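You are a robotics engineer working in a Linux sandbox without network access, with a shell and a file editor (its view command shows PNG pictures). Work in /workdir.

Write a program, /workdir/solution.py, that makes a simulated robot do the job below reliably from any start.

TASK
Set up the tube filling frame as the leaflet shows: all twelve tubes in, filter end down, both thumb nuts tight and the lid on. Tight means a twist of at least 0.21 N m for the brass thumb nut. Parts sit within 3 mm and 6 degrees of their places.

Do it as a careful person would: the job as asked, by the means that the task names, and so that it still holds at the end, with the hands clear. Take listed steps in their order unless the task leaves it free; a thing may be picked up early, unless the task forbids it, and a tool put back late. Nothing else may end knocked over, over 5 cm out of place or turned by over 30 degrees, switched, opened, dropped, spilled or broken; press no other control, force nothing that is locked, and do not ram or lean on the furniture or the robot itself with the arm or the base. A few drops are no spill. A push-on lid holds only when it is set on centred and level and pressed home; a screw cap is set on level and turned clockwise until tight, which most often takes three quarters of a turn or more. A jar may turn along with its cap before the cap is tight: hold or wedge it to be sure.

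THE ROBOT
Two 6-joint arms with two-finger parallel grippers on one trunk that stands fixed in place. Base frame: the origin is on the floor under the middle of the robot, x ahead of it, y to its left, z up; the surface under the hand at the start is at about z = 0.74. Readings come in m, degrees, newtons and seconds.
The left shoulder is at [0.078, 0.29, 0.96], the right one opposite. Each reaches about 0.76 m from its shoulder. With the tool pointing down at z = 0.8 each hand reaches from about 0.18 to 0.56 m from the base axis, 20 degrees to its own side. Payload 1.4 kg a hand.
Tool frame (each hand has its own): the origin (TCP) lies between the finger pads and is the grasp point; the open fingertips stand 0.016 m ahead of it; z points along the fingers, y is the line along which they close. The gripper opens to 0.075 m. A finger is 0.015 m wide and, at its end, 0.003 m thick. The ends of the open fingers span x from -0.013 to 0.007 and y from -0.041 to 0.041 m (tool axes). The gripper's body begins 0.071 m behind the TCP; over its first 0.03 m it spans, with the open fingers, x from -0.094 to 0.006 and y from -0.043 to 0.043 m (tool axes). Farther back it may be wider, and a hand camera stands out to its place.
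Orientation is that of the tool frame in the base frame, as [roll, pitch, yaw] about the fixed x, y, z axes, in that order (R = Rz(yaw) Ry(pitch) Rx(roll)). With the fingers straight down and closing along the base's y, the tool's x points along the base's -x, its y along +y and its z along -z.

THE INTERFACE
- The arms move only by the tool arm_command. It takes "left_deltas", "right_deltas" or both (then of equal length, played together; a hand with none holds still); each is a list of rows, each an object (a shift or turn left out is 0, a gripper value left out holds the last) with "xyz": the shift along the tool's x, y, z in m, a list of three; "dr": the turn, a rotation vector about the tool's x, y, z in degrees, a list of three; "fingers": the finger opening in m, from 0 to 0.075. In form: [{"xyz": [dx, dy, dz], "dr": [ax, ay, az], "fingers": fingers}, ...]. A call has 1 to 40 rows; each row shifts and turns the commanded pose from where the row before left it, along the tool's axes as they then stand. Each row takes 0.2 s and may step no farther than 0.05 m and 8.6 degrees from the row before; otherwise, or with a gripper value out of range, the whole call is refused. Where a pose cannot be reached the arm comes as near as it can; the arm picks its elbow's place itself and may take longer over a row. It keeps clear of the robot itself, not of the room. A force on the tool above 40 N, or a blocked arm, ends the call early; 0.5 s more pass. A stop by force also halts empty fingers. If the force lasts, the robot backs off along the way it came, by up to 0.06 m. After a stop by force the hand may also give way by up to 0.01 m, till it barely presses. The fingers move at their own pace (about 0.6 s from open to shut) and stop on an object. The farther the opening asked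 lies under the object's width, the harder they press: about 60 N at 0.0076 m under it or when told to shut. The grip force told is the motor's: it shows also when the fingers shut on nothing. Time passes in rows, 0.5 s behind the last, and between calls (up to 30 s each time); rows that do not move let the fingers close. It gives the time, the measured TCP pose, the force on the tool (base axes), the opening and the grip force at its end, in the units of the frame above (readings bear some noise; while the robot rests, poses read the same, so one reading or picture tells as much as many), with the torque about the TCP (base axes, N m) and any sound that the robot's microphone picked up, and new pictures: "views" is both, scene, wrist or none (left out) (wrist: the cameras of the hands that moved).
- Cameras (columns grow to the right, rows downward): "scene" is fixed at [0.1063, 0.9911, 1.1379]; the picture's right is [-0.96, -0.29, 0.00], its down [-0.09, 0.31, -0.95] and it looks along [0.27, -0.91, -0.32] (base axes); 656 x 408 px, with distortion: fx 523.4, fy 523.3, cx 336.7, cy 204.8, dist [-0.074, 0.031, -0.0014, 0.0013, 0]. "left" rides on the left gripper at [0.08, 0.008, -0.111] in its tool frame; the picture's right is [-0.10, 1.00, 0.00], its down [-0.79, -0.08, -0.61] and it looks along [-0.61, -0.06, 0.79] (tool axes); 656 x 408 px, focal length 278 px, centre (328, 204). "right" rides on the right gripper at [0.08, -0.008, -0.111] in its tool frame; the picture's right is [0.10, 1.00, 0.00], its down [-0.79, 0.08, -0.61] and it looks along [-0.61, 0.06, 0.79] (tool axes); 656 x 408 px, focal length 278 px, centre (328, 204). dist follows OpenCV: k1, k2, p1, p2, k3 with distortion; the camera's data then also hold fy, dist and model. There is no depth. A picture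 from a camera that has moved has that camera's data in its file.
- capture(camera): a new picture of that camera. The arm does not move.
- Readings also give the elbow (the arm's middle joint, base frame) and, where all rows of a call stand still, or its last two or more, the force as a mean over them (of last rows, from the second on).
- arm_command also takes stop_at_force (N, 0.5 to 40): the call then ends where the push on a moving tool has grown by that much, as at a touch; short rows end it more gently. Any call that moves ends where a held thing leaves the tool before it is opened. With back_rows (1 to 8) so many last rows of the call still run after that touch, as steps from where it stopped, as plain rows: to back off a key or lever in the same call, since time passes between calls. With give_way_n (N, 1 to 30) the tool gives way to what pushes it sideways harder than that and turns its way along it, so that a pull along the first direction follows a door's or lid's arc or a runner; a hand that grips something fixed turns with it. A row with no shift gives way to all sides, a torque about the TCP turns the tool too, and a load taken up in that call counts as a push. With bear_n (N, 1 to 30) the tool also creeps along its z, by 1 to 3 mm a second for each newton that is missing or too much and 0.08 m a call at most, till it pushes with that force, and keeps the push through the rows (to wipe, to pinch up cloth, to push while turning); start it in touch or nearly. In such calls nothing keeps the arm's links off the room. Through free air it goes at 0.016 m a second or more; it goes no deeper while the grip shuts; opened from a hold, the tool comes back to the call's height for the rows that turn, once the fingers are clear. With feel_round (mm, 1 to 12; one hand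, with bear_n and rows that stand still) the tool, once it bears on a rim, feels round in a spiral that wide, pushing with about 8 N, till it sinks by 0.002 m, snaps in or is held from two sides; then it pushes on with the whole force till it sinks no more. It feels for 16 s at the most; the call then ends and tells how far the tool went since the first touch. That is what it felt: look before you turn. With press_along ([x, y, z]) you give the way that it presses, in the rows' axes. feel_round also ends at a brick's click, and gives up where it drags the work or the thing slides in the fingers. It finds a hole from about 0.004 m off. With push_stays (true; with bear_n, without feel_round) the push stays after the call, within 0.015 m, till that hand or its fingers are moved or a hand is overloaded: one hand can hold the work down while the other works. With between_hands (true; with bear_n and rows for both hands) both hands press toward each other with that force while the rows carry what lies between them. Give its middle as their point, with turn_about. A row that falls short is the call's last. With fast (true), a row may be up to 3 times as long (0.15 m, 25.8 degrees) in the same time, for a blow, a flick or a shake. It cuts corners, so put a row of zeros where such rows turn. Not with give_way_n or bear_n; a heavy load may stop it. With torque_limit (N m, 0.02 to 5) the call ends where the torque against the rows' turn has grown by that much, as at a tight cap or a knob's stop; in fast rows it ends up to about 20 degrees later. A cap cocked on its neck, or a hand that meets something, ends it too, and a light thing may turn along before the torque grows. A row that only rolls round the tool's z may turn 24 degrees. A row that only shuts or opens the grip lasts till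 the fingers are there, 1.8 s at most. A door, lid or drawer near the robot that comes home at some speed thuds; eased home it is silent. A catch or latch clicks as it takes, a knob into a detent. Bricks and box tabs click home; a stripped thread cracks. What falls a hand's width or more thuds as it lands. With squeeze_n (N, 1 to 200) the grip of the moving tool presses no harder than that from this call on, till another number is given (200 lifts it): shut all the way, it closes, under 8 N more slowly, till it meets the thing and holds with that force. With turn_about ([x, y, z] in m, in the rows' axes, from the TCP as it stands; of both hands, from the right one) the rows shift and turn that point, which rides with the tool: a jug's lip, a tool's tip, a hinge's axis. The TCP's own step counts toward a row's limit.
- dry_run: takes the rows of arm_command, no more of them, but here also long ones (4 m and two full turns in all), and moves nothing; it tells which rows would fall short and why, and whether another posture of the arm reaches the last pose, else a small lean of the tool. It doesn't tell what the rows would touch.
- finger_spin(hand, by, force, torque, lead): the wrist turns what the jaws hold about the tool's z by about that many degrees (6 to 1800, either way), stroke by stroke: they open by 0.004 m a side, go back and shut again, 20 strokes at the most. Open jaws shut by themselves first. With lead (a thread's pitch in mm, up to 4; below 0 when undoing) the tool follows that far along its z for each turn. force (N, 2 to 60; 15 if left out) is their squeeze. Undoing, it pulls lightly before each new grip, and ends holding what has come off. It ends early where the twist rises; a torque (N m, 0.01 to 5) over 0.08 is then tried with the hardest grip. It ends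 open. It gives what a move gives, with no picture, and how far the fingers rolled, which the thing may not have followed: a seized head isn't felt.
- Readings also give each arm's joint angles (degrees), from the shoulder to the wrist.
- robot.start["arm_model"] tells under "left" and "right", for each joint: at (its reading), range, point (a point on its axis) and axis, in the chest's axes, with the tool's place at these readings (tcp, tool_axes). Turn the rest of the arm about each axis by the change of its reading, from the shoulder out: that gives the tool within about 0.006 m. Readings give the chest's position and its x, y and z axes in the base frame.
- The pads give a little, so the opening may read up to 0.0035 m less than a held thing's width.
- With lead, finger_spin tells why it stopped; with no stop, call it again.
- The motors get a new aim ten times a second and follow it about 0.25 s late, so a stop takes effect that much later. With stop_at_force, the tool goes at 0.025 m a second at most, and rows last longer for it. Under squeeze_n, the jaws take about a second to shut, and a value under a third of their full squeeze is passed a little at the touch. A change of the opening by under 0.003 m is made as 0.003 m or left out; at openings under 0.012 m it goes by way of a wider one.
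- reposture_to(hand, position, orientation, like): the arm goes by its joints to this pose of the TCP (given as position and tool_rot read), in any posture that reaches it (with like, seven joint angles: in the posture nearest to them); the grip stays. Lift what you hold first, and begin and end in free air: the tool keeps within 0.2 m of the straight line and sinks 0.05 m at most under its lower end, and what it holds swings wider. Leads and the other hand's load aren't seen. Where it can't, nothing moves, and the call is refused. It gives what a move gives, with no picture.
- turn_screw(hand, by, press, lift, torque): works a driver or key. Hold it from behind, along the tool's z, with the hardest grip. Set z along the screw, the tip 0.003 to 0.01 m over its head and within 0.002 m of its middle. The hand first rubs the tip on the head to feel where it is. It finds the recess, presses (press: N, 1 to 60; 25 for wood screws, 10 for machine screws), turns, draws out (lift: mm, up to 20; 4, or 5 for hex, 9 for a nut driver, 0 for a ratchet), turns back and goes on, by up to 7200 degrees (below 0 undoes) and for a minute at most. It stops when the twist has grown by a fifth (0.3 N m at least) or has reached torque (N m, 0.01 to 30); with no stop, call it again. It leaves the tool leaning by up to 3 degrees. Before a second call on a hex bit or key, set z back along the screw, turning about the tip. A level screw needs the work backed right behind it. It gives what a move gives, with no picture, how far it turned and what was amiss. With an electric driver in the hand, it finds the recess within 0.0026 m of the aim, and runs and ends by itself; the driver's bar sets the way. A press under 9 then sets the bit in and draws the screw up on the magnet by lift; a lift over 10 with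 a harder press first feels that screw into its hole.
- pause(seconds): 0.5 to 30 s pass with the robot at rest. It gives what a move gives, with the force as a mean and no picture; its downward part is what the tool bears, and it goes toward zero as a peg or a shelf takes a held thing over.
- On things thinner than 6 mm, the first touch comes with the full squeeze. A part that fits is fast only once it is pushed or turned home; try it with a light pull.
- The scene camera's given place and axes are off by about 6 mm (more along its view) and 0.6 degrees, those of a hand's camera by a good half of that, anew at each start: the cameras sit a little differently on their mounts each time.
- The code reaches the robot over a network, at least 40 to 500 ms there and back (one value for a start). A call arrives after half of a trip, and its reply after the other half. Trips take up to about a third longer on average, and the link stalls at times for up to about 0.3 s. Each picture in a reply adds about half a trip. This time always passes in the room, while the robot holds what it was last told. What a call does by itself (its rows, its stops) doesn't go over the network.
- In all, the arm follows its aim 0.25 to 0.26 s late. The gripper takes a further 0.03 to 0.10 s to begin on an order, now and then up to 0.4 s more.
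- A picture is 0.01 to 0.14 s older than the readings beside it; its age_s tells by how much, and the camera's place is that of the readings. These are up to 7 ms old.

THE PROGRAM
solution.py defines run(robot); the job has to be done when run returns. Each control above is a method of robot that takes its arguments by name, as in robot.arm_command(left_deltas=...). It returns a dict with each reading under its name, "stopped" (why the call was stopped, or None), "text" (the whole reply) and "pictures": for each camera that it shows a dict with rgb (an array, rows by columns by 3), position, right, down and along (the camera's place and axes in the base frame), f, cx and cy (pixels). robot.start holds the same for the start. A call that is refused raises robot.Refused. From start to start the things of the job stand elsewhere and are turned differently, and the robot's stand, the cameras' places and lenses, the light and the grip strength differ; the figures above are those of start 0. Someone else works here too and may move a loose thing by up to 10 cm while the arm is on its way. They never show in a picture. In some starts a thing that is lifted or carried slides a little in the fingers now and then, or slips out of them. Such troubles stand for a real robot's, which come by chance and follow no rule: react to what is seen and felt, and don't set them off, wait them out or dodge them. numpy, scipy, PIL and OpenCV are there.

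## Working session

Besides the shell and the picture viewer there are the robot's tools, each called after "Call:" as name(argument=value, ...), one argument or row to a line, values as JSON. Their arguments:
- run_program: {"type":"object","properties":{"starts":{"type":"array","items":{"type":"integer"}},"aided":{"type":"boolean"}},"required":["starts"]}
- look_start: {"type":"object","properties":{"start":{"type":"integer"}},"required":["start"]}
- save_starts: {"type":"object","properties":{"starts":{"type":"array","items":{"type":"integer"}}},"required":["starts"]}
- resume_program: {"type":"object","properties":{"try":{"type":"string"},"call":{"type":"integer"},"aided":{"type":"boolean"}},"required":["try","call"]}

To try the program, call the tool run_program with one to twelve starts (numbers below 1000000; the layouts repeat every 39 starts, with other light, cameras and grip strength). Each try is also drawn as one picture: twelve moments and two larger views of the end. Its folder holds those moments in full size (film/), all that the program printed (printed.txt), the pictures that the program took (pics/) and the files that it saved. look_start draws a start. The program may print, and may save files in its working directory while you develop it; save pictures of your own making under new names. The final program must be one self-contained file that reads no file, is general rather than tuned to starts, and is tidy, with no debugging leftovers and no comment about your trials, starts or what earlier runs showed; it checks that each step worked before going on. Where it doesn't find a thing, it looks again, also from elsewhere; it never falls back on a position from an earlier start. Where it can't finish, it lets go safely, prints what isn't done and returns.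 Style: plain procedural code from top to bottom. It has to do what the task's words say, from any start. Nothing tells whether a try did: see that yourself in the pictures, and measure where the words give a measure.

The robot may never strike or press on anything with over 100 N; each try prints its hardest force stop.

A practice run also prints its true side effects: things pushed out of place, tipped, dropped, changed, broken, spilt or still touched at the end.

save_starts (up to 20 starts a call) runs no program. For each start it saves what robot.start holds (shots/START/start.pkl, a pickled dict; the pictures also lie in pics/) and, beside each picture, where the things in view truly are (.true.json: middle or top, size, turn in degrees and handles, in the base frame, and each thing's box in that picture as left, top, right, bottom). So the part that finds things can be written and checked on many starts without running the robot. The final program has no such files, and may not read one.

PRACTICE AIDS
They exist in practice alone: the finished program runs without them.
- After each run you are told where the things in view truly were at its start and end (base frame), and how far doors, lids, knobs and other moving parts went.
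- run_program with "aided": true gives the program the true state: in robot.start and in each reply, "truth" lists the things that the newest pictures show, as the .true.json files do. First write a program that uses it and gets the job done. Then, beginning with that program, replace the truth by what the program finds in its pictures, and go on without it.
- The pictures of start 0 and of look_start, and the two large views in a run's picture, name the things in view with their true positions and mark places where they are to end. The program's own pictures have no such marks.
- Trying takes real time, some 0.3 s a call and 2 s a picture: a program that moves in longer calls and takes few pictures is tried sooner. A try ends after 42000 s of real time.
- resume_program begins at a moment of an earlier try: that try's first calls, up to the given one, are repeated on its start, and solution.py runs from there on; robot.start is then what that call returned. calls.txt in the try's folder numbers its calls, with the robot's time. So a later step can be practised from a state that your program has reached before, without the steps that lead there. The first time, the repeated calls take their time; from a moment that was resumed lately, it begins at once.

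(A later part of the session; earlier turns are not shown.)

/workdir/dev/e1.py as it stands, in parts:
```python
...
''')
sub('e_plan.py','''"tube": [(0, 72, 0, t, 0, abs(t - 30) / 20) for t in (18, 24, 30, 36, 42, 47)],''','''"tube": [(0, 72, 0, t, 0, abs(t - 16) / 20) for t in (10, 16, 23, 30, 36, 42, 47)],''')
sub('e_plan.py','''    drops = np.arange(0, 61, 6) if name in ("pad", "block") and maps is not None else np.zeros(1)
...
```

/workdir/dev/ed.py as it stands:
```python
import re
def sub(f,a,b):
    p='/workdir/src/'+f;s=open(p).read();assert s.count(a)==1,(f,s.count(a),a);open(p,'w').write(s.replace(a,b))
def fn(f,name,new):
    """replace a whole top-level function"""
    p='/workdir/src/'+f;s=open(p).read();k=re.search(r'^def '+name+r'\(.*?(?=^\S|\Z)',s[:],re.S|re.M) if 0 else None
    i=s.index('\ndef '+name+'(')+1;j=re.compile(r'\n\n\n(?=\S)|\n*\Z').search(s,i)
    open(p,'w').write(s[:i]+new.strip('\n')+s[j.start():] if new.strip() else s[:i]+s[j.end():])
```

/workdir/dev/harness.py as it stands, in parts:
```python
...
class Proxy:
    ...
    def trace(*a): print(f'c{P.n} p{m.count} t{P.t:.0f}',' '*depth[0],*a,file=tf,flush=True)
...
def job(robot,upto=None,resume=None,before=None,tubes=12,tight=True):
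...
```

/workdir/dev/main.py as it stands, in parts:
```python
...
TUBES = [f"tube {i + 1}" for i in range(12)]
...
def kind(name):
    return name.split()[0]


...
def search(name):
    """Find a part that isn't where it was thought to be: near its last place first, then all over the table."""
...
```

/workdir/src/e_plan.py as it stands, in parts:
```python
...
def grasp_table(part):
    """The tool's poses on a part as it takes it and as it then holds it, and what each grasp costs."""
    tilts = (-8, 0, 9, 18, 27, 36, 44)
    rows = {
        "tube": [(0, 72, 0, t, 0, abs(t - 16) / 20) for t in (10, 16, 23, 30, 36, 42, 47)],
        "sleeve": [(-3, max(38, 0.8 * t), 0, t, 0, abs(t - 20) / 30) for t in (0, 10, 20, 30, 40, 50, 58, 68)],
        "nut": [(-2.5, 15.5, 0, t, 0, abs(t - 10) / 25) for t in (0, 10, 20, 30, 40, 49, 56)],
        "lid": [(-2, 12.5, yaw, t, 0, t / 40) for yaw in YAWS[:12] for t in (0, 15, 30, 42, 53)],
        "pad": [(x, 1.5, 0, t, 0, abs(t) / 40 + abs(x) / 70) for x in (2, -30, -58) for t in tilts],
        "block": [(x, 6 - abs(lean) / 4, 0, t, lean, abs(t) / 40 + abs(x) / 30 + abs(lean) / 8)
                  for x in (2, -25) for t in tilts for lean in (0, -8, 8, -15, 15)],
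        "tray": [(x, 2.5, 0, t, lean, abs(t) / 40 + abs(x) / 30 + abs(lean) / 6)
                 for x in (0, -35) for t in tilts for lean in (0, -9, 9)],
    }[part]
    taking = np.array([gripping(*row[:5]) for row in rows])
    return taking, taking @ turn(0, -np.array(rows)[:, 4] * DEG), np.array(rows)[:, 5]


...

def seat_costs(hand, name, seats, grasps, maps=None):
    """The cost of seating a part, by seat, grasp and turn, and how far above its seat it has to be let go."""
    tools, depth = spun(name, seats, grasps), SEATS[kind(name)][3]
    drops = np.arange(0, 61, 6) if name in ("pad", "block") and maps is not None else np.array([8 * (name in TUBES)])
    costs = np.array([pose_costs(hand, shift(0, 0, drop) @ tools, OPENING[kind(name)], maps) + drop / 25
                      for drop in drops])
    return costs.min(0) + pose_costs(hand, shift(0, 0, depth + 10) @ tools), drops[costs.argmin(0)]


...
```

```bash
cd /workdir/dev; cat > /tmp/e.py <<'E'
from ed import *
sub('e_plan.py','''(-3, max(38, 0.8 * t), 0, t,''','''(-3, np.clip(1.3 * t, 38, 52), 0, t,''')
sub('e_plan.py','''    drops = np.arange(0, 61, 6) if name in ("pad", "block") and maps is not None else np.array([8 * (name in TUBES)])
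''','''    sliding = kind(name) in ("pad", "block", "sleeve")
    drops = np.arange(0, 61, 6) if sliding else np.array([8 * (name in TUBES)])
''')
sub('e_plan.py','def seat_costs(hand, name, seats, grasps, maps=None):','def seat_costs(hand, name, seats, grasps, maps):')
E
PYTHONPATH=. python3 /tmp/e.py; (python3 sim.py 036_start215 035_start202 035_start205 & python3 sim.py 036_start198 036_start211 023_start80; wait) 2>&1 | cut -c1-420; cat > ../solution.py <<'E'
import sys;sys.path.insert(0,'/workdir/dev')
import harness
def run(robot):
    harness.job(robot)
E
```

```text
036_start215 22s 368c stage:lblock tow:base72 tow:base96 st8.4 tow:pad144 l:pad(drop28) l:block(drop16) l:sleeve 1 l:sleeve 2 tow:tray240 l:tray l:nut 1 l40 draw stage:rnut 2 l:nut 2 l19 l:lid
036_start198 24s 335c stage:rlid stage:lsleeve 2 tow:base192 st2.7 tow:pad120 l:pad(drop29) l:block r:sleeve 1 l:sleeve 2 r:tray r:nut 1 r40 r:nut 2 l31 r:lid
036_start211 16s 309c tow:base96 st4.8 l:pad(drop47) l:block r:sleeve 1 l:sleeve 2 stage:rtray l:tray l:nut 1 l40 l:nut 2 l29 l:lid
035_start202 22s 344c tow:base96 st7.8 stage:lblock tow:pad168 l:pad(drop23) l:block(drop28) l:sleeve 1 r:sleeve 2 tow:tray192 r:tray r:nut 1 r40 r:nut 2 r21 r:lid
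023_start80 20s 331c stage:lnut 1 tow:base48 st1.6 tow:pad24 l:pad(drop29) l:block r:sleeve 1 r:sleeve 2 r:tray l:nut 1 l40 r:nut 2 l40 l:lid
035_start205 25s 368c stage:rsleeve 1 tow:base168 tow:base48 st2.0 tow:pad168 l:pad(drop5) l:block r:sleeve 1 l:sleeve 2 tow:tray192 r:tray r:nut 1 r40 r:nut 2 l40 r:lid
```

```bash
df -h /workdir | tail -1; du -sh /workdir/runs; free -g | head -2; cd /workdir/dev; python3 -c "import build"
```

```text
/dev/vda        252G  4.0G   78G   5% /
2.3G	/workdir/runs
               total        used        free      shared  buff/cache   available
Mem:               3           0           3           0           0           3
```

Call:
run_program(
  starts=[215,231,226,224,199,220,217,221,232,207,228,230],
  aided=true,
)

```text
start 215: the program ran to its end; ended at 1595 s after 791 calls; force stops 0; side effects: none; picture: runs/037_start215/film.png
truly, at the start (base frame, m): filling frame base middle [0.613, 0.108, 0.816], turned -174.0 degrees; red rubber pad middle [0.657, 0.412, 0.744], turned 106.0 degrees; white tube block middle [0.547, 0.213, 0.755], turned 179.0 degrees; cork-tipped tube middle [0.464, 0.492, 0.796], turned -76.0 degrees; cork-tipped tube middle [0.472, 0.461, 0.796], turned -76.0 degrees; cork-tipped tube middle [0.48, 0.43, 0.796], turned -76.0 degrees; cork-tipped tube middle [0.488, 0.399, 0.796], turned -76.0 degrees; cork-tipped tube middle [0.496, 0.368, 0.796], turned -76.0 degrees; cork-tipped tube middle [0.504, 0.337, 0.796], turned -76.0 degrees; cork-tipped tube middle [0.429, 0.484, 0.796], turned -76.0 degrees; cork-tipped tube middle [0.437, 0.453, 0.796], turned -76.0 degrees; cork-tipped tube middle [0.445, 0.422, 0.796], turned -76.0 degrees; cork-tipped tube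 middle [0.453, 0.391, 0.796], turned -76.0 degrees; cork-tipped tube middle [0.461, 0.36, 0.796], turned -76.0 degrees; cork-tipped tube middle [0.469, 0.329, 0.796], turned -76.0 degrees; black sleeve middle [0.419, 0.071, 0.775], turned -29.0 degrees
truly, at the end (base frame, m): filling frame base middle [0.522, 0.178, 0.816], turned 165.0 degrees; red rubber pad middle [0.522, 0.178, 0.76], turned -15.0 degrees; white tube block middle [0.522, 0.178, 0.779], turned 165.0 degrees; cork-tipped tube middle [0.458, 0.21, 0.814], turned -120.0 degrees; cork-tipped tube middle [0.485, 0.202, 0.814], turned -121.0 degrees; cork-tipped tube middle [0.512, 0.195, 0.814], turned -105.0 degrees; cork-tipped tube middle [0.504, 0.168, 0.814], turned -105.0 degrees; cork-tipped tube middle [0.477, 0.175, 0.814], turned -105.0 degrees; cork-tipped tube middle [0.451, 0.182, 0.814], turned -90.0 degrees; cork-tipped tube middle [0.539, 0.188, 0.814], turned -105.0 degrees; cork-tipped tube middle [0.566, 0.18, 0.814], turned -105.0 degrees; cork-tipped tube middle [0.585, 0.146, 0.814], turned -105.0 degrees; cork-tipped tube middle [0.593, 0.173, 0.814], turned -105.0 degrees; cork-tipped tube middle [0.559, 0.153, 0.814], turned -105.0 degrees; cork-tipped tube middle [0.531, 0.161, 0.814], turned -106.0 degrees; black sleeve middle [0.63, 0.149, 0.829], turned -14.0 degrees
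FAILED the nut is nowhere to be seen
done to ['nut 1'] 791 calls 1595 s 132 cpu 5 retries

start 231: the program ran to its end; ended at 1585 s after 748 calls; force stops 0; side effects: none; picture: runs/037_start231/film.png
truly, at the start (base frame, m): filling frame base middle [0.551, -0.001, 0.816], turned -72.0 degrees; red rubber pad middle [0.776, 0.224, 0.744], turned -112.0 degrees; white tube block middle [0.641, 0.343, 0.755], turned -84.0 degrees; cork-tipped tube middle [0.525, 0.344, 0.796], turned -98.0 degrees; cork-tipped tube middle [0.52, 0.313, 0.796], turned -98.0 degrees; cork-tipped tube middle [0.516, 0.281, 0.796], turned -98.0 degrees; cork-tipped tube middle [0.511, 0.249, 0.796], turned -98.0 degrees; cork-tipped tube middle [0.507, 0.217, 0.796], turned -98.0 degrees; cork-tipped tube middle [0.503, 0.186, 0.796], turned -98.0 degrees; cork-tipped tube middle [0.489, 0.349, 0.796], turned -98.0 degrees; cork-tipped tube middle [0.485, 0.318, 0.796], turned -98.0 degrees; cork-tipped tube middle [0.48, 0.286, 0.796], turned -98.0 degrees; cork-tipped tube middle [0.476, 0.254, 0.796], turned -98.0 degrees; cork-tipped tube middle [0.471, 0.222, 0.796], turned -98.0 degrees; cork-tipped tube middle [0.467, 0.191, 0.796], turned -98.0 degrees; black sleeve middle [0.442, -0.036, 0.775], turned 52.0 degrees
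truly, at the end (base frame, m): filling frame base middle [0.457, -0.008, 0.816], turned -93.0 degrees; red rubber pad middle [0.457, -0.009, 0.76], turned -93.0 degrees; white tube block middle [0.457, -0.008, 0.779], turned -93.0 degrees; cork-tipped tube middle [0.446, 0.062, 0.814], turned -108.0 degrees; cork-tipped tube middle [0.444, 0.034, 0.814], turned -108.0 degrees; cork-tipped tube middle [0.443, 0.007, 0.814], turned -107.0 degrees; cork-tipped tube middle [0.442, -0.021, 0.814], turned -94.0 degrees; cork-tipped tube middle [0.475, 0.061, 0.814], turned -168.0 degrees; cork-tipped tube middle [0.471, 0.005, 0.814], turned 177.0 degrees; cork-tipped tube middle [0.44, -0.05, 0.814], turned -138.0 degrees; cork-tipped tube middle [0.439, -0.077, 0.814], turned -123.0 degrees; cork-tipped tube middle [0.467, -0.079, 0.814], turned -139.0 degrees; cork-tipped tube middle [0.468, -0.051, 0.814], turned -138.0 degrees; cork-tipped tube middle [0.47, -0.023, 0.814], turned -153.0 degrees; black sleeve middle [0.451, -0.12, 0.829], turned 42.0 degrees; black sleeve middle [0.463, 0.103, 0.829], turned -10.0 degrees
FAILED the left arm can't reach there
done to ['tight nut 1'] 748 calls 1585 s 124 cpu 5 retries

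start 226: the program ran to its end; ended at 2356 s after 876 calls; force stops 0; side effects: none; picture: runs/037_start226/film.png
truly, at the start (base frame, m): filling frame base middle [0.588, 0.0, 0.816], turned 164.0 degrees; red rubber pad middle [0.758, 0.234, 0.744], turned -91.0 degrees; white tube block middle [0.639, 0.272, 0.755], turned -93.0 degrees; cork-tipped tube middle [0.549, 0.306, 0.796], turned -93.0 degrees; cork-tipped tube middle [0.548, 0.274, 0.796], turned -93.0 degrees; cork-tipped tube middle [0.546, 0.242, 0.796], turned -93.0 degrees; cork-tipped tube middle [0.545, 0.21, 0.796], turned -93.0 degrees; cork-tipped tube middle [0.543, 0.178, 0.796], turned -93.0 degrees; cork-tipped tube middle [0.542, 0.146, 0.796], turned -93.0 degrees; cork-tipped tube middle [0.513, 0.307, 0.796], turned -93.0 degrees; cork-tipped tube middle [0.512, 0.275, 0.796], turned -93.0 degrees; cork-tipped tube middle [0.51, 0.243, 0.796], turned -93.0 degrees; cork-tipped tube middle [0.509, 0.211, 0.796], turned -93.0 degrees; cork-tipped tube middle [0.507, 0.179, 0.796], turned -93.0 degrees; cork-tipped tube middle [0.506, 0.147, 0.796], turned -93.0 degrees; black sleeve middle [0.695, -0.293, 0.775], turned 73.0 degrees
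truly, at the end (base frame, m): filling frame base middle [0.443, -0.048, 0.816], turned 90.0 degrees; red rubber pad middle [0.442, -0.048, 0.76], turned -90.0 degrees; white tube block middle [0.442, -0.048, 0.779], turned 90.0 degrees; cork-tipped tube middle [0.457, -0.006, 0.814], turned -166.0 degrees; cork-tipped tube middle [0.428, -0.061, 0.814], turned 180.0 degrees; cork-tipped tube middle [0.428, -0.034, 0.814], turned 179.0 degrees; cork-tipped tube middle [0.456, 0.022, 0.814], turned -165.0 degrees; cork-tipped tube middle [0.428, -0.006, 0.814], turned -105.0 degrees; cork-tipped tube middle [0.428, 0.022, 0.814], turned -76.0 degrees; cork-tipped tube middle [0.428, -0.117, 0.814], turned -121.0 degrees; cork-tipped tube middle [0.428, -0.089, 0.814], turned -121.0 degrees; cork-tipped tube middle [0.456, -0.034, 0.814], turned -165.0 degrees; black sleeve middle [0.443, 0.064, 0.829], turned 108.0 degrees; black sleeve middle [0.442, -0.16, 0.829], turned -175.0 degrees; funnel tray middle [0.443, -0.048, 0.877], turned -90.0 degrees; yellow lid middle [0.444, -0.049, 0.897], turned 90.0 degrees
done to ['lid'] 876 calls 2355 s 129 cpu 2 retries

start 224: the program ran to its end; ended at 2145 s after 869 calls; force stops 0; side effects: none; picture: runs/037_start224/film.png
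truly, at the start (base frame, m): filling frame base middle [0.407, -0.212, 0.816], turned 87.0 degrees; red rubber pad middle [0.632, 0.096, 0.744], turned 90.0 degrees; white tube block middle [0.481, 0.572, 0.755], turned 25.0 degrees; cork-tipped tube middle [0.399, 0.354, 0.796], turned -87.0 degrees; cork-tipped tube middle [0.401, 0.322, 0.796], turned -87.0 degrees; cork-tipped tube middle [0.403, 0.29, 0.796], turned -87.0 degrees; cork-tipped tube middle [0.405, 0.258, 0.796], turned -87.0 degrees; cork-tipped tube middle [0.406, 0.227, 0.796], turned -87.0 degrees; cork-tipped tube middle [0.408, 0.195, 0.796], turned -87.0 degrees; cork-tipped tube middle [0.363, 0.352, 0.796], turned -87.0 degrees; cork-tipped tube middle [0.365, 0.32, 0.796], turned -87.0 degrees; cork-tipped tube middle [0.367, 0.288, 0.796], turned -87.0 degrees; cork-tipped tube middle [0.369, 0.256, 0.796], turned -87.0 degrees; cork-tipped tube middle [0.371, 0.224, 0.796], turned -87.0 degrees; cork-tipped tube middle [0.372, 0.193, 0.796], turned -87.0 degrees; black sleeve middle [0.538, 0.164, 0.775], turned 177.0 degrees
truly, at the end (base frame, m): filling frame base middle [0.37, -0.05, 0.816], turned 93.0 degrees; red rubber pad middle [0.37, -0.05, 0.76], turned 93.0 degrees; white tube block middle [0.37, -0.05, 0.779], turned -87.0 degrees; cork-tipped tube middle [0.383, -0.007, 0.814], turned -162.0 degrees; cork-tipped tube middle [0.384, -0.035, 0.814], turned -162.0 degrees; cork-tipped tube middle [0.356, -0.037, 0.814], turned 177.0 degrees; cork-tipped tube middle [0.354, -0.009, 0.814], turned -166.0 degrees; cork-tipped tube middle [0.381, 0.021, 0.814], turned -163.0 degrees; cork-tipped tube middle [0.353, 0.019, 0.814], turned -162.0 degrees; cork-tipped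 tube middle [0.386, -0.091, 0.814], turned -162.0 degrees; cork-tipped tube middle [0.388, -0.12, 0.814], turned -132.0 degrees; cork-tipped tube middle [0.36, -0.121, 0.814], turned -148.0 degrees; cork-tipped tube middle [0.359, -0.093, 0.814], turned -175.0 degrees; cork-tipped tube middle [0.385, -0.063, 0.814], turned -162.0 degrees; cork-tipped tube middle [0.357, -0.065, 0.814], turned -72.0 degrees; black sleeve middle [0.376, -0.162, 0.829], turned 128.0 degrees
done to ['lid'] 869 calls 2145 s 121 cpu 0 retries

start 199: the program ran to its end; ended at 2380 s after 1212 calls; force stops 1, the hardest at 40 N; side effects: none; picture: runs/037_start199/film.png
truly, at the start (base frame, m): filling frame base middle [0.636, 0.134, 0.816], turned 167.0 degrees; red rubber pad middle [0.728, 0.429, 0.744], turned -73.0 degrees; white tube block middle [0.612, 0.437, 0.755], turned -90.0 degrees; cork-tipped tube middle [0.526, 0.425, 0.796], turned -92.0 degrees; cork-tipped tube middle [0.525, 0.393, 0.796], turned -92.0 degrees; cork-tipped tube middle [0.523, 0.361, 0.796], turned -92.0 degrees; cork-tipped tube middle [0.522, 0.329, 0.796], turned -92.0 degrees; cork-tipped tube middle [0.521, 0.297, 0.796], turned -92.0 degrees; cork-tipped tube middle [0.52, 0.265, 0.796], turned -92.0 degrees; cork-tipped tube middle [0.49, 0.427, 0.796], turned -92.0 degrees; cork-tipped tube middle [0.489, 0.395, 0.796], turned -92.0 degrees; cork-tipped tube middle [0.487, 0.363, 0.796], turned -92.0 degrees; cork-tipped tube middle [0.486, 0.331, 0.796], turned -92.0 degrees; cork-tipped tube middle [0.485, 0.299, 0.796], turned -92.0 degrees; cork-tipped tube middle [0.484, 0.267, 0.796], turned -92.0 degrees; black sleeve middle [0.563, -0.025, 0.775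], turned 75.0 degrees
truly, at the end (base frame, m): filling frame base middle [0.395, 0.062, 0.816], turned 92.0 degrees; red rubber pad middle [0.394, 0.062, 0.76], turned 92.0 degrees; white tube block middle [0.395, 0.062, 0.779], turned -88.0 degrees; cork-tipped tube middle [0.378, 0.132, 0.814], turned -118.0 degrees; cork-tipped tube middle [0.379, 0.104, 0.814], turned -88.0 degrees; cork-tipped tube middle [0.406, 0.133, 0.814], turned -163.0 degrees; cork-tipped tube middle [0.38, 0.076, 0.814], turned -176.0 degrees; cork-tipped tube middle [0.407, 0.105, 0.814], turned -163.0 degrees; cork-tipped tube middle [0.381, 0.048, 0.814], turned -87.0 degrees; cork-tipped tube middle [0.408, 0.077, 0.814], turned -163.0 degrees; cork-tipped tube middle [0.382, 0.02, 0.814], turned -92.0 degrees; cork-tipped tube middle [0.409, 0.049, 0.814], turned -164.0 degrees; cork-tipped tube middle [0.383, -0.008, 0.814], turned -103.0 degrees; black sleeve middle [0.398, -0.05, 0.829], turned 72.0 degrees; black sleeve middle [0.39, 0.174, 0.829], turned 91.0 degrees; funnel tray middle [0.394, 0.062, 0.877], turned -88.0 degrees
done to ['lid'] 1212 calls 2380 s 162 cpu 2 retries

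start 220: the program ran to its end; ended at 2370 s after 1091 calls; force stops 1, the hardest at 43 N; side effects: none; picture: runs/037_start220/film.png
truly, at the start (base frame, m): filling frame base middle [0.579, 0.19, 0.816], turned 9.0 degrees; red rubber pad middle [0.704, 0.451, 0.744], turned 91.0 degrees; white tube block middle [0.604, 0.399, 0.755], turned -87.0 degrees; cork-tipped tube middle [0.483, 0.466, 0.796], turned -74.0 degrees; cork-tipped tube middle [0.492, 0.435, 0.796], turned -74.0 degrees; cork-tipped tube middle [0.501, 0.404, 0.796], turned -74.0 degrees; cork-tipped tube middle [0.509, 0.373, 0.796], turned -74.0 degrees; cork-tipped tube middle [0.518, 0.342, 0.796], turned -74.0 degrees; cork-tipped tube middle [0.527, 0.312, 0.796], turned -74.0 degrees; cork-tipped tube middle [0.449, 0.456, 0.796], turned -74.0 degrees; cork-tipped tube middle [0.457, 0.425, 0.796], turned -74.0 degrees; cork-tipped tube middle [0.466, 0.394, 0.796], turned -74.0 degrees; cork-tipped tube middle [0.475, 0.363, 0.796], turned -74.0 degrees; cork-tipped tube middle [0.483, 0.333, 0.796], turned -74.0 degrees; cork-tipped tube middle [0.492, 0.302, 0.796], turned -74.0 degrees; black sleeve middle [0.626, 0.097, 0.775], turned -79.0 degrees
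truly, at the end (base frame, m): filling frame base middle [0.411, 0.082, 0.816], turned 84.0 degrees; red rubber pad middle [0.411, 0.081, 0.76], turned -96.0 degrees; white tube block middle [0.411, 0.081, 0.779], turned 85.0 degrees; cork-tipped tube middle [0.398, 0.097, 0.814], turned -156.0 degrees; cork-tipped tube middle [0.395, 0.069, 0.814], turned -114.0 degrees; cork-tipped tube middle [0.429, 0.122, 0.814], turned -109.0 degrees; cork-tipped tube middle [0.431, 0.15, 0.814], turned -170.0 degrees; cork-tipped tube middle [0.401, 0.125, 0.814], turned -95.0 degrees; cork-tipped tube middle [0.404, 0.153, 0.814], turned -80.0 degrees; cork-tipped tube middle [0.423, 0.066, 0.814], turned -126.0 degrees; cork-tipped tube middle [0.418, 0.01, 0.814], turned -125.0 degrees; cork-tipped tube middle [0.421, 0.038, 0.814], turned -125.0 degrees; cork-tipped tube middle [0.391, 0.013, 0.814], turned -110.0 degrees; cork-tipped tube middle [0.393, 0.041, 0.814], turned -96.0 degrees; cork-tipped tube middle [0.426, 0.094, 0.814], turned -110.0 degrees; black sleeve middle [0.422, 0.193, 0.829], turned -88.0 degrees
done to ['lid'] 1091 calls 2370 s 165 cpu 2 retries

start 217: the program ran to its end; ended at 1610 s after 723 calls; force stops 0; side effects: none; picture: runs/037_start217/film.png
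truly, at the start (base frame, m): filling frame base middle [0.525, 0.098, 0.816], turned 175.0 degrees; red rubber pad middle [0.749, 0.286, 0.744], turned -76.0 degrees; white tube block middle [0.616, 0.332, 0.755], turned -80.0 degrees; cork-tipped tube middle [0.5, 0.356, 0.796], turned -105.0 degrees; cork-tipped tube middle [0.492, 0.325, 0.796], turned -105.0 degrees; cork-tipped tube middle [0.484, 0.294, 0.796], turned -105.0 degrees; cork-tipped tube middle [0.475, 0.263, 0.796], turned -105.0 degrees; cork-tipped tube middle [0.467, 0.232, 0.796], turned -105.0 degrees; cork-tipped tube middle [0.459, 0.201, 0.796], turned -105.0 degrees; cork-tipped tube middle [0.465, 0.365, 0.796], turned -105.0 degrees; cork-tipped tube middle [0.457, 0.334, 0.796], turned -105.0 degrees; cork-tipped tube middle [0.449, 0.303, 0.796], turned -105.0 degrees; cork-tipped tube middle [0.441, 0.272, 0.796], turned -105.0 degrees; cork-tipped tube middle [0.433, 0.241, 0.796], turned -105.0 degrees; cork-tipped tube middle [0.424, 0.21, 0.796], turned -105.0 degrees; black sleeve middle [0.466, -0.06, 0.775], turned -36.0 degrees
truly, at the end (base frame, m): filling frame base middle [0.519, 0.085, 0.816], turned -179.0 degrees; red rubber pad middle [0.519, 0.084, 0.76], turned 1.0 degrees; white tube block middle [0.519, 0.085, 0.779], turned 1.0 degrees; cork-tipped tube middle [0.449, 0.098, 0.814], turned -119.0 degrees; cork-tipped tube middle [0.449, 0.07, 0.814], turned -102.0 degrees; cork-tipped tube middle [0.477, 0.098, 0.814], turned -120.0 degrees; cork-tipped tube middle [0.477, 0.07, 0.814], turned -104.0 degrees; cork-tipped tube middle [0.505, 0.098, 0.814], turned -104.0 degrees; cork-tipped tube middle [0.505, 0.07, 0.814], turned -105.0 degrees; cork-tipped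 tube middle [0.532, 0.099, 0.814], turned -105.0 degrees; cork-tipped tube middle [0.533, 0.071, 0.814], turned -120.0 degrees; cork-tipped tube middle [0.561, 0.099, 0.814], turned -118.0 degrees; cork-tipped tube middle [0.561, 0.071, 0.814], turned -119.0 degrees; cork-tipped tube middle [0.589, 0.099, 0.814], turned -119.0 degrees; cork-tipped tube middle [0.589, 0.071, 0.814], turned -120.0 degrees; black sleeve middle [0.631, 0.086, 0.829], turned -18.0 degrees
FAILED no hand can turn the nut
done to ['tight nut 1'] 723 calls 1610 s 111 cpu 5 retries

start 221: the program ran to its end; ended at 1846 s after 773 calls; force stops 0; side effects: none; picture: runs/037_start221/film.png
truly, at the start (base frame, m): filling frame base middle [0.587, 0.237, 0.816], turned 171.0 degrees; red rubber pad middle [0.725, 0.497, 0.744], turned 62.0 degrees; white tube block middle [0.549, 0.469, 0.755], turned -92.0 degrees; cork-tipped tube middle [0.471, 0.521, 0.796], turned -93.0 degrees; cork-tipped tube middle [0.469, 0.489, 0.796], turned -93.0 degrees; cork-tipped tube middle [0.468, 0.457, 0.796], turned -93.0 degrees; cork-tipped tube middle [0.466, 0.425, 0.796], turned -93.0 degrees; cork-tipped tube middle [0.464, 0.393, 0.796], turned -93.0 degrees; cork-tipped tube middle [0.463, 0.361, 0.796], turned -93.0 degrees; cork-tipped tube middle [0.435, 0.522, 0.796], turned -93.0 degrees; cork-tipped tube middle [0.433, 0.491, 0.796], turned -93.0 degrees; cork-tipped tube middle [0.432, 0.459, 0.796], turned -93.0 degrees; cork-tipped tube middle [0.43, 0.427, 0.796], turned -93.0 degrees; cork-tipped tube middle [0.428, 0.395, 0.796], turned -93.0 degrees; cork-tipped tube middle [0.427, 0.363, 0.796], turned -93.0 degrees; black sleeve middle [0.579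, 0.117, 0.775], turned 46.0 degrees
truly, at the end (base frame, m): filling frame base middle [0.394, 0.119, 0.816], turned -105.0 degrees; red rubber pad middle [0.394, 0.119, 0.76], turned -105.0 degrees; white tube block middle [0.394, 0.12, 0.779], turned -105.0 degrees; cork-tipped tube middle [0.398, 0.191, 0.814], turned -135.0 degrees; cork-tipped tube middle [0.391, 0.164, 0.814], turned -120.0 degrees; cork-tipped tube middle [0.384, 0.137, 0.814], turned -137.0 degrees; cork-tipped tube middle [0.369, 0.083, 0.814], turned -120.0 degrees; cork-tipped tube middle [0.362, 0.056, 0.814], turned -120.0 degrees; cork-tipped tube middle [0.418, 0.156, 0.814], turned -107.0 degrees; cork-tipped tube middle [0.377, 0.11, 0.814], turned -119.0 degrees; cork-tipped tube middle [0.426, 0.184, 0.814], turned -95.0 degrees; cork-tipped tube middle [0.411, 0.129, 0.814], turned -104.0 degrees; cork-tipped tube middle [0.389, 0.048, 0.814], turned -120.0 degrees; black sleeve middle [0.423, 0.228, 0.829], turned 64.0 degrees; black sleeve middle [0.365, 0.011, 0.829], turned 129.0 degrees; funnel tray middle [0.395, 0.12, 0.877], turned 75.0 degrees
done to ['lid'] 773 calls 1846 s 115 cpu 0 retries

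start 232: the program did not end by itself; ended at 1230 s after 705 calls; force stops 0; side effects: none; picture: runs/037_start232/film.png
truly, at the start (base frame, m): filling frame base middle [0.583, -0.071, 0.816], turned -128.0 degrees; red rubber pad middle [0.761, 0.199, 0.744], turned -96.0 degrees; white tube block middle [0.603, 0.253, 0.755], turned -96.0 degrees; cork-tipped tube middle [0.456, 0.296, 0.796], turned -83.0 degrees; cork-tipped tube middle [0.46, 0.265, 0.796], turned -83.0 degrees; cork-tipped tube middle [0.464, 0.233, 0.796], turned -83.0 degrees; cork-tipped tube middle [0.467, 0.201, 0.796], turned -83.0 degrees; cork-tipped tube middle [0.471, 0.169, 0.796], turned -83.0 degrees; cork-tipped tube middle [0.475, 0.138, 0.796], turned -83.0 degrees; cork-tipped tube middle [0.42, 0.292, 0.796], turned -83.0 degrees; cork-tipped tube middle [0.424, 0.26, 0.796], turned -83.0 degrees; cork-tipped tube middle [0.428, 0.229, 0.796], turned -83.0 degrees; cork-tipped tube middle [0.432, 0.197, 0.796], turned -83.0 degrees; cork-tipped tube middle [0.436, 0.165, 0.796], turned -83.0 degrees; cork-tipped tube middle [0.439, 0.133, 0.796], turned -83.0 degrees; black sleeve middle [0.415, -0.4, 0.775], turned -19.0 degrees
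truly, at the end (base frame, m): filling frame base middle [0.401, -0.069, 0.816], turned -93.0 degrees; red rubber pad middle [0.401, -0.068, 0.76], turned -93.0 degrees; white tube block middle [0.401, -0.069, 0.779], turned 87.0 degrees; cork-tipped tube middle [0.414, -0.083, 0.814], turned -138.0 degrees; cork-tipped tube middle [0.386, -0.082, 0.814], turned -138.0 degrees; cork-tipped tube middle [0.417, -0.028, 0.814], turned -153.0 degrees; cork-tipped tube middle [0.419, 0.001, 0.814], turned -161.0 degrees; cork-tipped tube middle [0.39, -0.026, 0.814], turned 176.0 degrees; cork-tipped tube middle [0.391, 0.002, 0.814], turned -79.0 degrees; cork-tipped tube middle [0.411, -0.139, 0.814], turned -138.0 degrees; cork-tipped tube middle [0.383, -0.138, 0.814], turned -123.0 degrees; cork-tipped tube middle [0.413, -0.111, 0.814], turned -123.0 degrees; cork-tipped tube middle [0.385, -0.11, 0.814], turned -138.0 degrees; cork-tipped tube middle [0.416, -0.055, 0.814], turned -123.0 degrees; cork-tipped tube middle [0.388, -0.054, 0.814], turned -78.0 degrees; black sleeve middle [0.396, -0.18, 0.829], turned 6.0 degrees

start 207: the program ran to its end; ended at 2222 s after 964 calls; force stops 0; side effects: none; picture: runs/037_start207/film.png
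truly, at the start (base frame, m): filling frame base middle [0.568, -0.079, 0.816], turned 3.0 degrees; red rubber pad middle [0.725, 0.27, 0.744], turned -89.0 degrees; white tube block middle [0.6, 0.227, 0.755], turned -101.0 degrees; cork-tipped tube middle [0.497, 0.296, 0.796], turned -98.0 degrees; cork-tipped tube middle [0.492, 0.264, 0.796], turned -98.0 degrees; cork-tipped tube middle [0.488, 0.233, 0.796], turned -98.0 degrees; cork-tipped tube middle [0.483, 0.201, 0.796], turned -98.0 degrees; cork-tipped tube middle [0.479, 0.169, 0.796], turned -98.0 degrees; cork-tipped tube middle [0.474, 0.138, 0.796], turned -98.0 degrees; cork-tipped tube middle [0.461, 0.301, 0.796], turned -98.0 degrees; cork-tipped tube middle [0.457, 0.27, 0.796], turned -98.0 degrees; cork-tipped tube middle [0.452, 0.238, 0.796], turned -98.0 degrees; cork-tipped tube middle [0.448, 0.206, 0.796], turned -98.0 degrees; cork-tipped tube middle [0.443, 0.174, 0.796], turned -98.0 degrees; cork-tipped tube middle [0.439, 0.143, 0.796], turned -98.0 degrees; black sleeve middle [0.403, 0.046, 0.775], turned 55.0 degrees
truly, at the end (base frame, m): filling frame base middle [0.429, -0.072, 0.816], turned -77.0 degrees; red rubber pad middle [0.43, -0.073, 0.76], turned -77.0 degrees; white tube block middle [0.43, -0.073, 0.779], turned -77.0 degrees; cork-tipped tube middle [0.407, -0.035, 0.814], turned 164.0 degrees; cork-tipped tube middle [0.413, -0.062, 0.814], turned -142.0 degrees; cork-tipped tube middle [0.427, -0.001, 0.814], turned -167.0 degrees; cork-tipped tube middle [0.4, -0.008, 0.814], turned -77.0 degrees; cork-tipped tube middle [0.426, -0.117, 0.814], turned -136.0 degrees; cork-tipped tube middle [0.432, -0.144, 0.814], turned -136.0 degrees; cork-tipped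 tube middle [0.459, -0.137, 0.814], turned -137.0 degrees; cork-tipped tube middle [0.419, -0.089, 0.814], turned -122.0 degrees; black sleeve middle [0.404, 0.037, 0.829], turned 54.0 degrees; black sleeve middle [0.455, -0.181, 0.829], turned 23.0 degrees; funnel tray middle [0.429, -0.072, 0.877], turned 103.0 degrees; yellow lid middle [0.43, -0.073, 0.897], turned 103.0 degrees; brass thumb nut middle [0.455, -0.182, 0.889], turned -148.0 degrees
done to ['lid'] 964 calls 2222 s 134 cpu 0 retries

start 228: the program ran to its end; ended at 1388 s after 642 calls; force stops 0; side effects: none; picture: runs/037_start228/film.png
truly, at the start (base frame, m): filling frame base middle [0.579, 0.064, 0.816], turned -57.0 degrees; red rubber pad middle [0.707, 0.434, 0.744], turned 97.0 degrees; white tube block middle [0.548, 0.442, 0.755], turned 70.0 degrees; cork-tipped tube middle [0.378, 0.432, 0.796], turned -71.0 degrees; cork-tipped tube middle [0.388, 0.401, 0.796], turned -71.0 degrees; cork-tipped tube middle [0.399, 0.371, 0.796], turned -71.0 degrees; cork-tipped tube middle [0.409, 0.341, 0.796], turned -71.0 degrees; cork-tipped tube middle [0.42, 0.311, 0.796], turned -71.0 degrees; cork-tipped tube middle [0.43, 0.281, 0.796], turned -71.0 degrees; cork-tipped tube middle [0.344, 0.42, 0.796], turned -71.0 degrees; cork-tipped tube middle [0.354, 0.39, 0.796], turned -71.0 degrees; cork-tipped tube middle [0.365, 0.359, 0.796], turned -71.0 degrees; cork-tipped tube middle [0.375, 0.329, 0.796], turned -71.0 degrees; cork-tipped tube middle [0.386, 0.299, 0.796], turned -71.0 degrees; cork-tipped tube middle [0.396, 0.269, 0.796], turned -71.0 degrees; black sleeve middle [0.652, -0.127, 0.775], turned 71.0 degrees
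truly, at the end (base frame, m): filling frame base middle [0.427, 0.093, 0.816], turned 21.0 degrees; red rubber pad middle [0.427, 0.093, 0.76], turned 21.0 degrees; white tube block middle [0.426, 0.094, 0.779], turned 21.0 degrees; cork-tipped tube middle [0.434, 0.112, 0.814], turned -158.0 degrees; cork-tipped tube middle [0.408, 0.101, 0.814], turned -160.0 degrees; cork-tipped tube middle [0.47, 0.096, 0.814], turned -84.0 degrees; cork-tipped tube middle [0.496, 0.106, 0.814], turned -113.0 degrees; cork-tipped tube middle [0.486, 0.132, 0.814], turned -144.0 degrees; cork-tipped tube middle [0.444, 0.085, 0.814], turned -87.0 degrees; cork-tipped tube middle [0.46, 0.122, 0.814], turned -69.0 degrees; cork-tipped tube middle [0.418, 0.076, 0.814], turned -9.0 degrees; black sleeve middle [0.322, 0.052, 0.829], turned 104.0 degrees; black sleeve middle [0.531, 0.135, 0.829], turned -21.0 degrees; funnel tray middle [0.427, 0.094, 0.877], turned 21.0 degrees; yellow lid middle [0.507, -0.238, 0.755], turned 92.0 degrees; brass thumb nut middle [0.531, 0.134, 0.896], turned -3.0 degrees
FAILED no free air over the left hand's goal
done to ['tight nut 1'] 642 calls 1388 s 103 cpu 6 retries

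start 230: the program ran to its end; ended at 1723 s after 744 calls; force stops 0; side effects: none; picture: runs/037_start230/film.png
truly, at the start (base frame, m): filling frame base middle [0.495, 0.112, 0.816], turned -75.0 degrees; red rubber pad middle [0.763, 0.419, 0.744], turned 93.0 degrees; white tube block middle [0.512, 0.455, 0.755], turned -84.0 degrees; cork-tipped tube middle [0.43, 0.462, 0.796], turned -95.0 degrees; cork-tipped tube middle [0.428, 0.43, 0.796], turned -95.0 degrees; cork-tipped tube middle [0.425, 0.398, 0.796], turned -95.0 degrees; cork-tipped tube middle [0.422, 0.366, 0.796], turned -95.0 degrees; cork-tipped tube middle [0.419, 0.334, 0.796], turned -95.0 degrees; cork-tipped tube middle [0.416, 0.302, 0.796], turned -95.0 degrees; cork-tipped tube middle [0.395, 0.465, 0.796], turned -95.0 degrees; cork-tipped tube middle [0.392, 0.433, 0.796], turned -95.0 degrees; cork-tipped tube middle [0.389, 0.401, 0.796], turned -95.0 degrees; cork-tipped tube middle [0.386, 0.369, 0.796], turned -95.0 degrees; cork-tipped tube middle [0.383, 0.337, 0.796], turned -95.0 degrees; cork-tipped tube middle [0.381, 0.306, 0.796], turned -95.0 degrees; black sleeve middle [0.589, -0.138, 0.775], turned 61.0 degrees
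truly, at the end (base frame, m): filling frame base middle [0.383, 0.044, 0.816], turned -114.0 degrees; red rubber pad middle [0.383, 0.044, 0.76], turned -114.0 degrees; white tube block middle [0.383, 0.044, 0.779], turned 66.0 degrees; cork-tipped tube middle [0.398, 0.114, 0.814], turned -143.0 degrees; cork-tipped tube middle [0.387, 0.088, 0.814], turned -114.0 degrees; cork-tipped tube middle [0.375, 0.063, 0.814], turned -129.0 degrees; cork-tipped tube middle [0.424, 0.103, 0.814], turned -114.0 degrees; cork-tipped tube middle [0.353, 0.012, 0.814], turned -114.0 degrees; cork-tipped tube middle [0.412, 0.077, 0.814], turned -109.0 degrees; cork-tipped tube middle [0.364, 0.037, 0.814], turned -159.0 degrees; cork-tipped tube middle [0.401, 0.051, 0.814], turned 171.0 degrees; cork-tipped tube middle [0.342, -0.014, 0.814], turned -110.0 degrees; cork-tipped tube middle [0.39, 0.026, 0.814], turned -129.0 degrees; black sleeve middle [0.427, 0.147, 0.829], turned 95.0 degrees; black sleeve middle [0.338, -0.059, 0.829], turned 23.0 degrees; funnel tray middle [0.383, 0.044, 0.877], turned -114.0 degrees
done to ['lid'] 744 calls 1723 s 117 cpu 0 retries
```

```bash
cd /workdir; for r in runs/037*; do echo "== $r $(grep -c . $r/trace.txt)"; grep -h "RAISE\|LOST\|  !" $r/trace.txt | grep -v "torque\|heard: click" | cut -c1-150 | head -9; done; tail -3 runs/037_start232/trace.txt; cat runs/037_start232/printed.txt | tail -3; dmesg 2>/dev/null | tail -3
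```

```text
== runs/037_start199 920
c32 p18 t108        ! stopped in row 5 (left hand): the force on the tool passed its limit at 40 N 
c32 p18 t108      RAISE stopped in row 5 (left hand): the force on the tool passed its limit a
c181 p39 t403      RAISE the fingers met 60 mm instead of the block
== runs/037_start207 775
== runs/037_start215 711
c729 p266 t1391      ! stopped in row 9 (right hand): the held thing left the tool; the commanded pose is now the measured one
c729 p266 t1391    RAISE stopped in row 9 (right hand): the held thing left the tool; the comma
c749 p282 t1452      RAISE the nut is nowhere to be seen
c763 p294 t1500    RAISE the nut is nowhere to be seen
c777 p306 t1542    RAISE the nut is nowhere to be seen
c791 p318 t1595    RAISE the nut is nowhere to be seen
== runs/037_start217 580
c715 p246 t1598    RAISE no hand can turn the nut
c717 p246 t1601    RAISE no hand can turn the nut
c719 p246 t1604    RAISE no hand can turn the nut
c721 p246 t1607    RAISE no hand can turn the nut
c723 p246 t1610    RAISE no hand can turn the nut
== runs/037_start220 863
c183 p49 t443      ! stopped in row 6 (left hand): the force on the tool passed its limit at 43 N 
c183 p49 t443    RAISE stopped in row 6 (left hand): the force on the tool passed its limit a
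c491 p179 t935     RAISE the tube doesn't go onto its place
== runs/037_start221 675
== runs/037_start224 743
== runs/037_start226 711
c86 p28 t266      RAISE the fingers met 59 mm instead of the block
c94 p29 t293      RAISE the fingers met 60 mm instead of the block
== runs/037_start228 564
c491 p184 t971     RAISE the fingers met 3 mm instead of the tray
c634 p228 t1378    RAISE no free air over the left hand's goal
c636 p228 t1381    RAISE no free air over the left hand's goal
c638 p228 t1383    RAISE no free air over the left hand's goal
c640 p228 t1386    RAISE no free air over the left hand's goal
c642 p228 t1388    RAISE no free air over the left hand's goal
== runs/037_start230 663
== runs/037_start231 627
c740 p258 t1573    RAISE the left arm can't reach there
c742 p258 t1575    RAISE the left arm can't reach there
c744 p258 t1580    RAISE the left arm can't reach there
c746 p258 t1583    RAISE the left arm can't reach there
c748 p258 t1585    RAISE the left arm can't reach there
== runs/037_start232 501
c180 p47 t406      ! stopped in row 5 (left hand): the held thing left the tool; the commanded pose is now the measured one
c180 p47 t406    RAISE stopped in row 5 (left hand): the held thing left the tool; the comman
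c705 p235 t1230      see r 8 bad:  
c705 p235 t1230  persist advance tray
c705 p235 t1230   tow_or_clear tray ((112,[-1.  -0.3],#21)) (lid)
```

View /workdir/runs/037_start207/film.png

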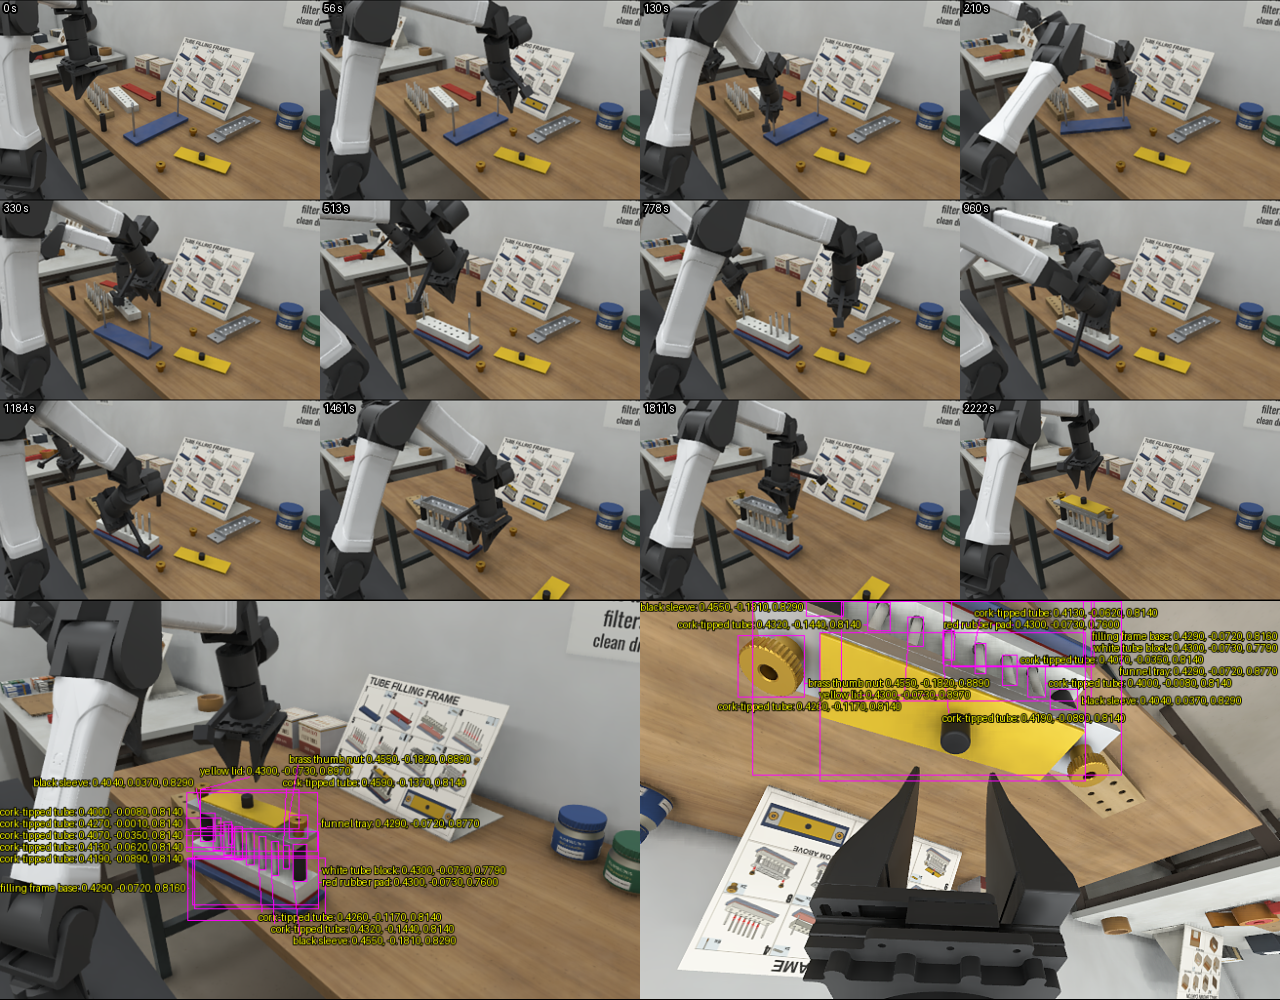

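```bash
cd /workdir; cat > dev/t52.py <<'E'
"""tightening summary"""
import sys,re
for run in sys.argv[1:]:
    out=[];firm=0
    for l in open(f'/workdir/runs/{run}/trace.txt'):
        w=l.split()
        if len(w)<4: continue
        if w[3]=='tighten': out.append(f'\n  {w[2]} {w[4]}{w[5]}:')
        if w[3]=='stroke': firm=w[8]=='True';out.append(w[4][0]+w[7] if out[-1].endswith(':') else '')
        k=re.search(r'= \(np.float64\(([-\d.e]+)\), (\w+)\)',l)
        if k: out.append(('F' if firm else '')+f'{float(k[1])*57.3:.0f}'+'!'*(k[2]=='True'))
    print(run,' '.join(x for x in out if x))
E
python3 dev/t52.py $(cd runs; ls -d 037*)
```

```text
037_start199 
  t1783 nut1: r#40 195 194 195 195 195 195 195 196 195 196 196 195 196 F6! F0! 
  t2063 nut2: l#40 194 195 194 195 194 194 195 195 195 195 195 194 F0! F6!
037_start207 
  t1585 nut1: r#40 195 195 195 194 195 195 195 195 195 195 195 195 F2! F3! 
  t1853 nut2: l#40 195 195 195 195 196 195 195 194 195 194 195 195 195 F18! F1!
037_start215 
037_start217 
  t1312 nut1: l#40 194 195 195 195 195 195 195 195 195 195 196 195 F8! F0! 
  t1598 nut2: 
  t1601 nut2: 
  t1604 nut2: 
  t1607 nut2: 
  t1610 nut2:
037_start220 
  t1772 nut1: l#40 195 195 195 195 195 195 195 194 195 195 195 195 F1! F6! 
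  t2044 nut2: l#40 195 195 195 195 195 194 195 195 195 195 194 195 F6! F0!
037_start221 
  t1249 nut1: l#40 194 195 195 195 195 195 195 195 195 195 195 195 F19! F6! 
  t1522 nut2: l#40 195 195 195 195 195 195 195 195 195 195 195 195 F9! F1!
037_start224 
  t1454 nut1: r#40 195 195 195 195 195 195 195 195 195 195 195 194 F7! F1! 
  t1742 nut2: l#40 194 194 194 195 195 195 195 195 195 195 195 195 F195 F1! F0!
037_start226 
  t1597 nut1: r#40 194 195 195 194 194 194 195 195 194 195 194 194 F11! F196 F7! F0! 
  t1980 nut2: l#40 196 196 195 196 195 195 195 195 195 195 195 195 195 F15! F3!
037_start228 
  t1109 nut1: l#40 195 196 195 194 195 195 195 195 196 195 195 195 F5! F0! 
  t1378 nut2: 
  t1381 nut2: 
  t1383 nut2: 
  t1386 nut2: 
  t1388 nut2:
037_start230 
  t1148 nut1: r#40 195 195 195 195 195 195 195 195 196 195 195 195 F7! F0! 
  t1409 nut2: l#40 195 195 194 194 195 195 195 194 195 195 195 195 F1! F1!
037_start231 
  t1291 nut1: r#40 195 195 195 195 195 195 195 195 196 195 195 194 F5! F7! 
  t1567 nut2: 
  t1575 nut2: 
  t1580 nut2: 
  t1583 nut2: 
  t1585 nut2:
037_start232 
```

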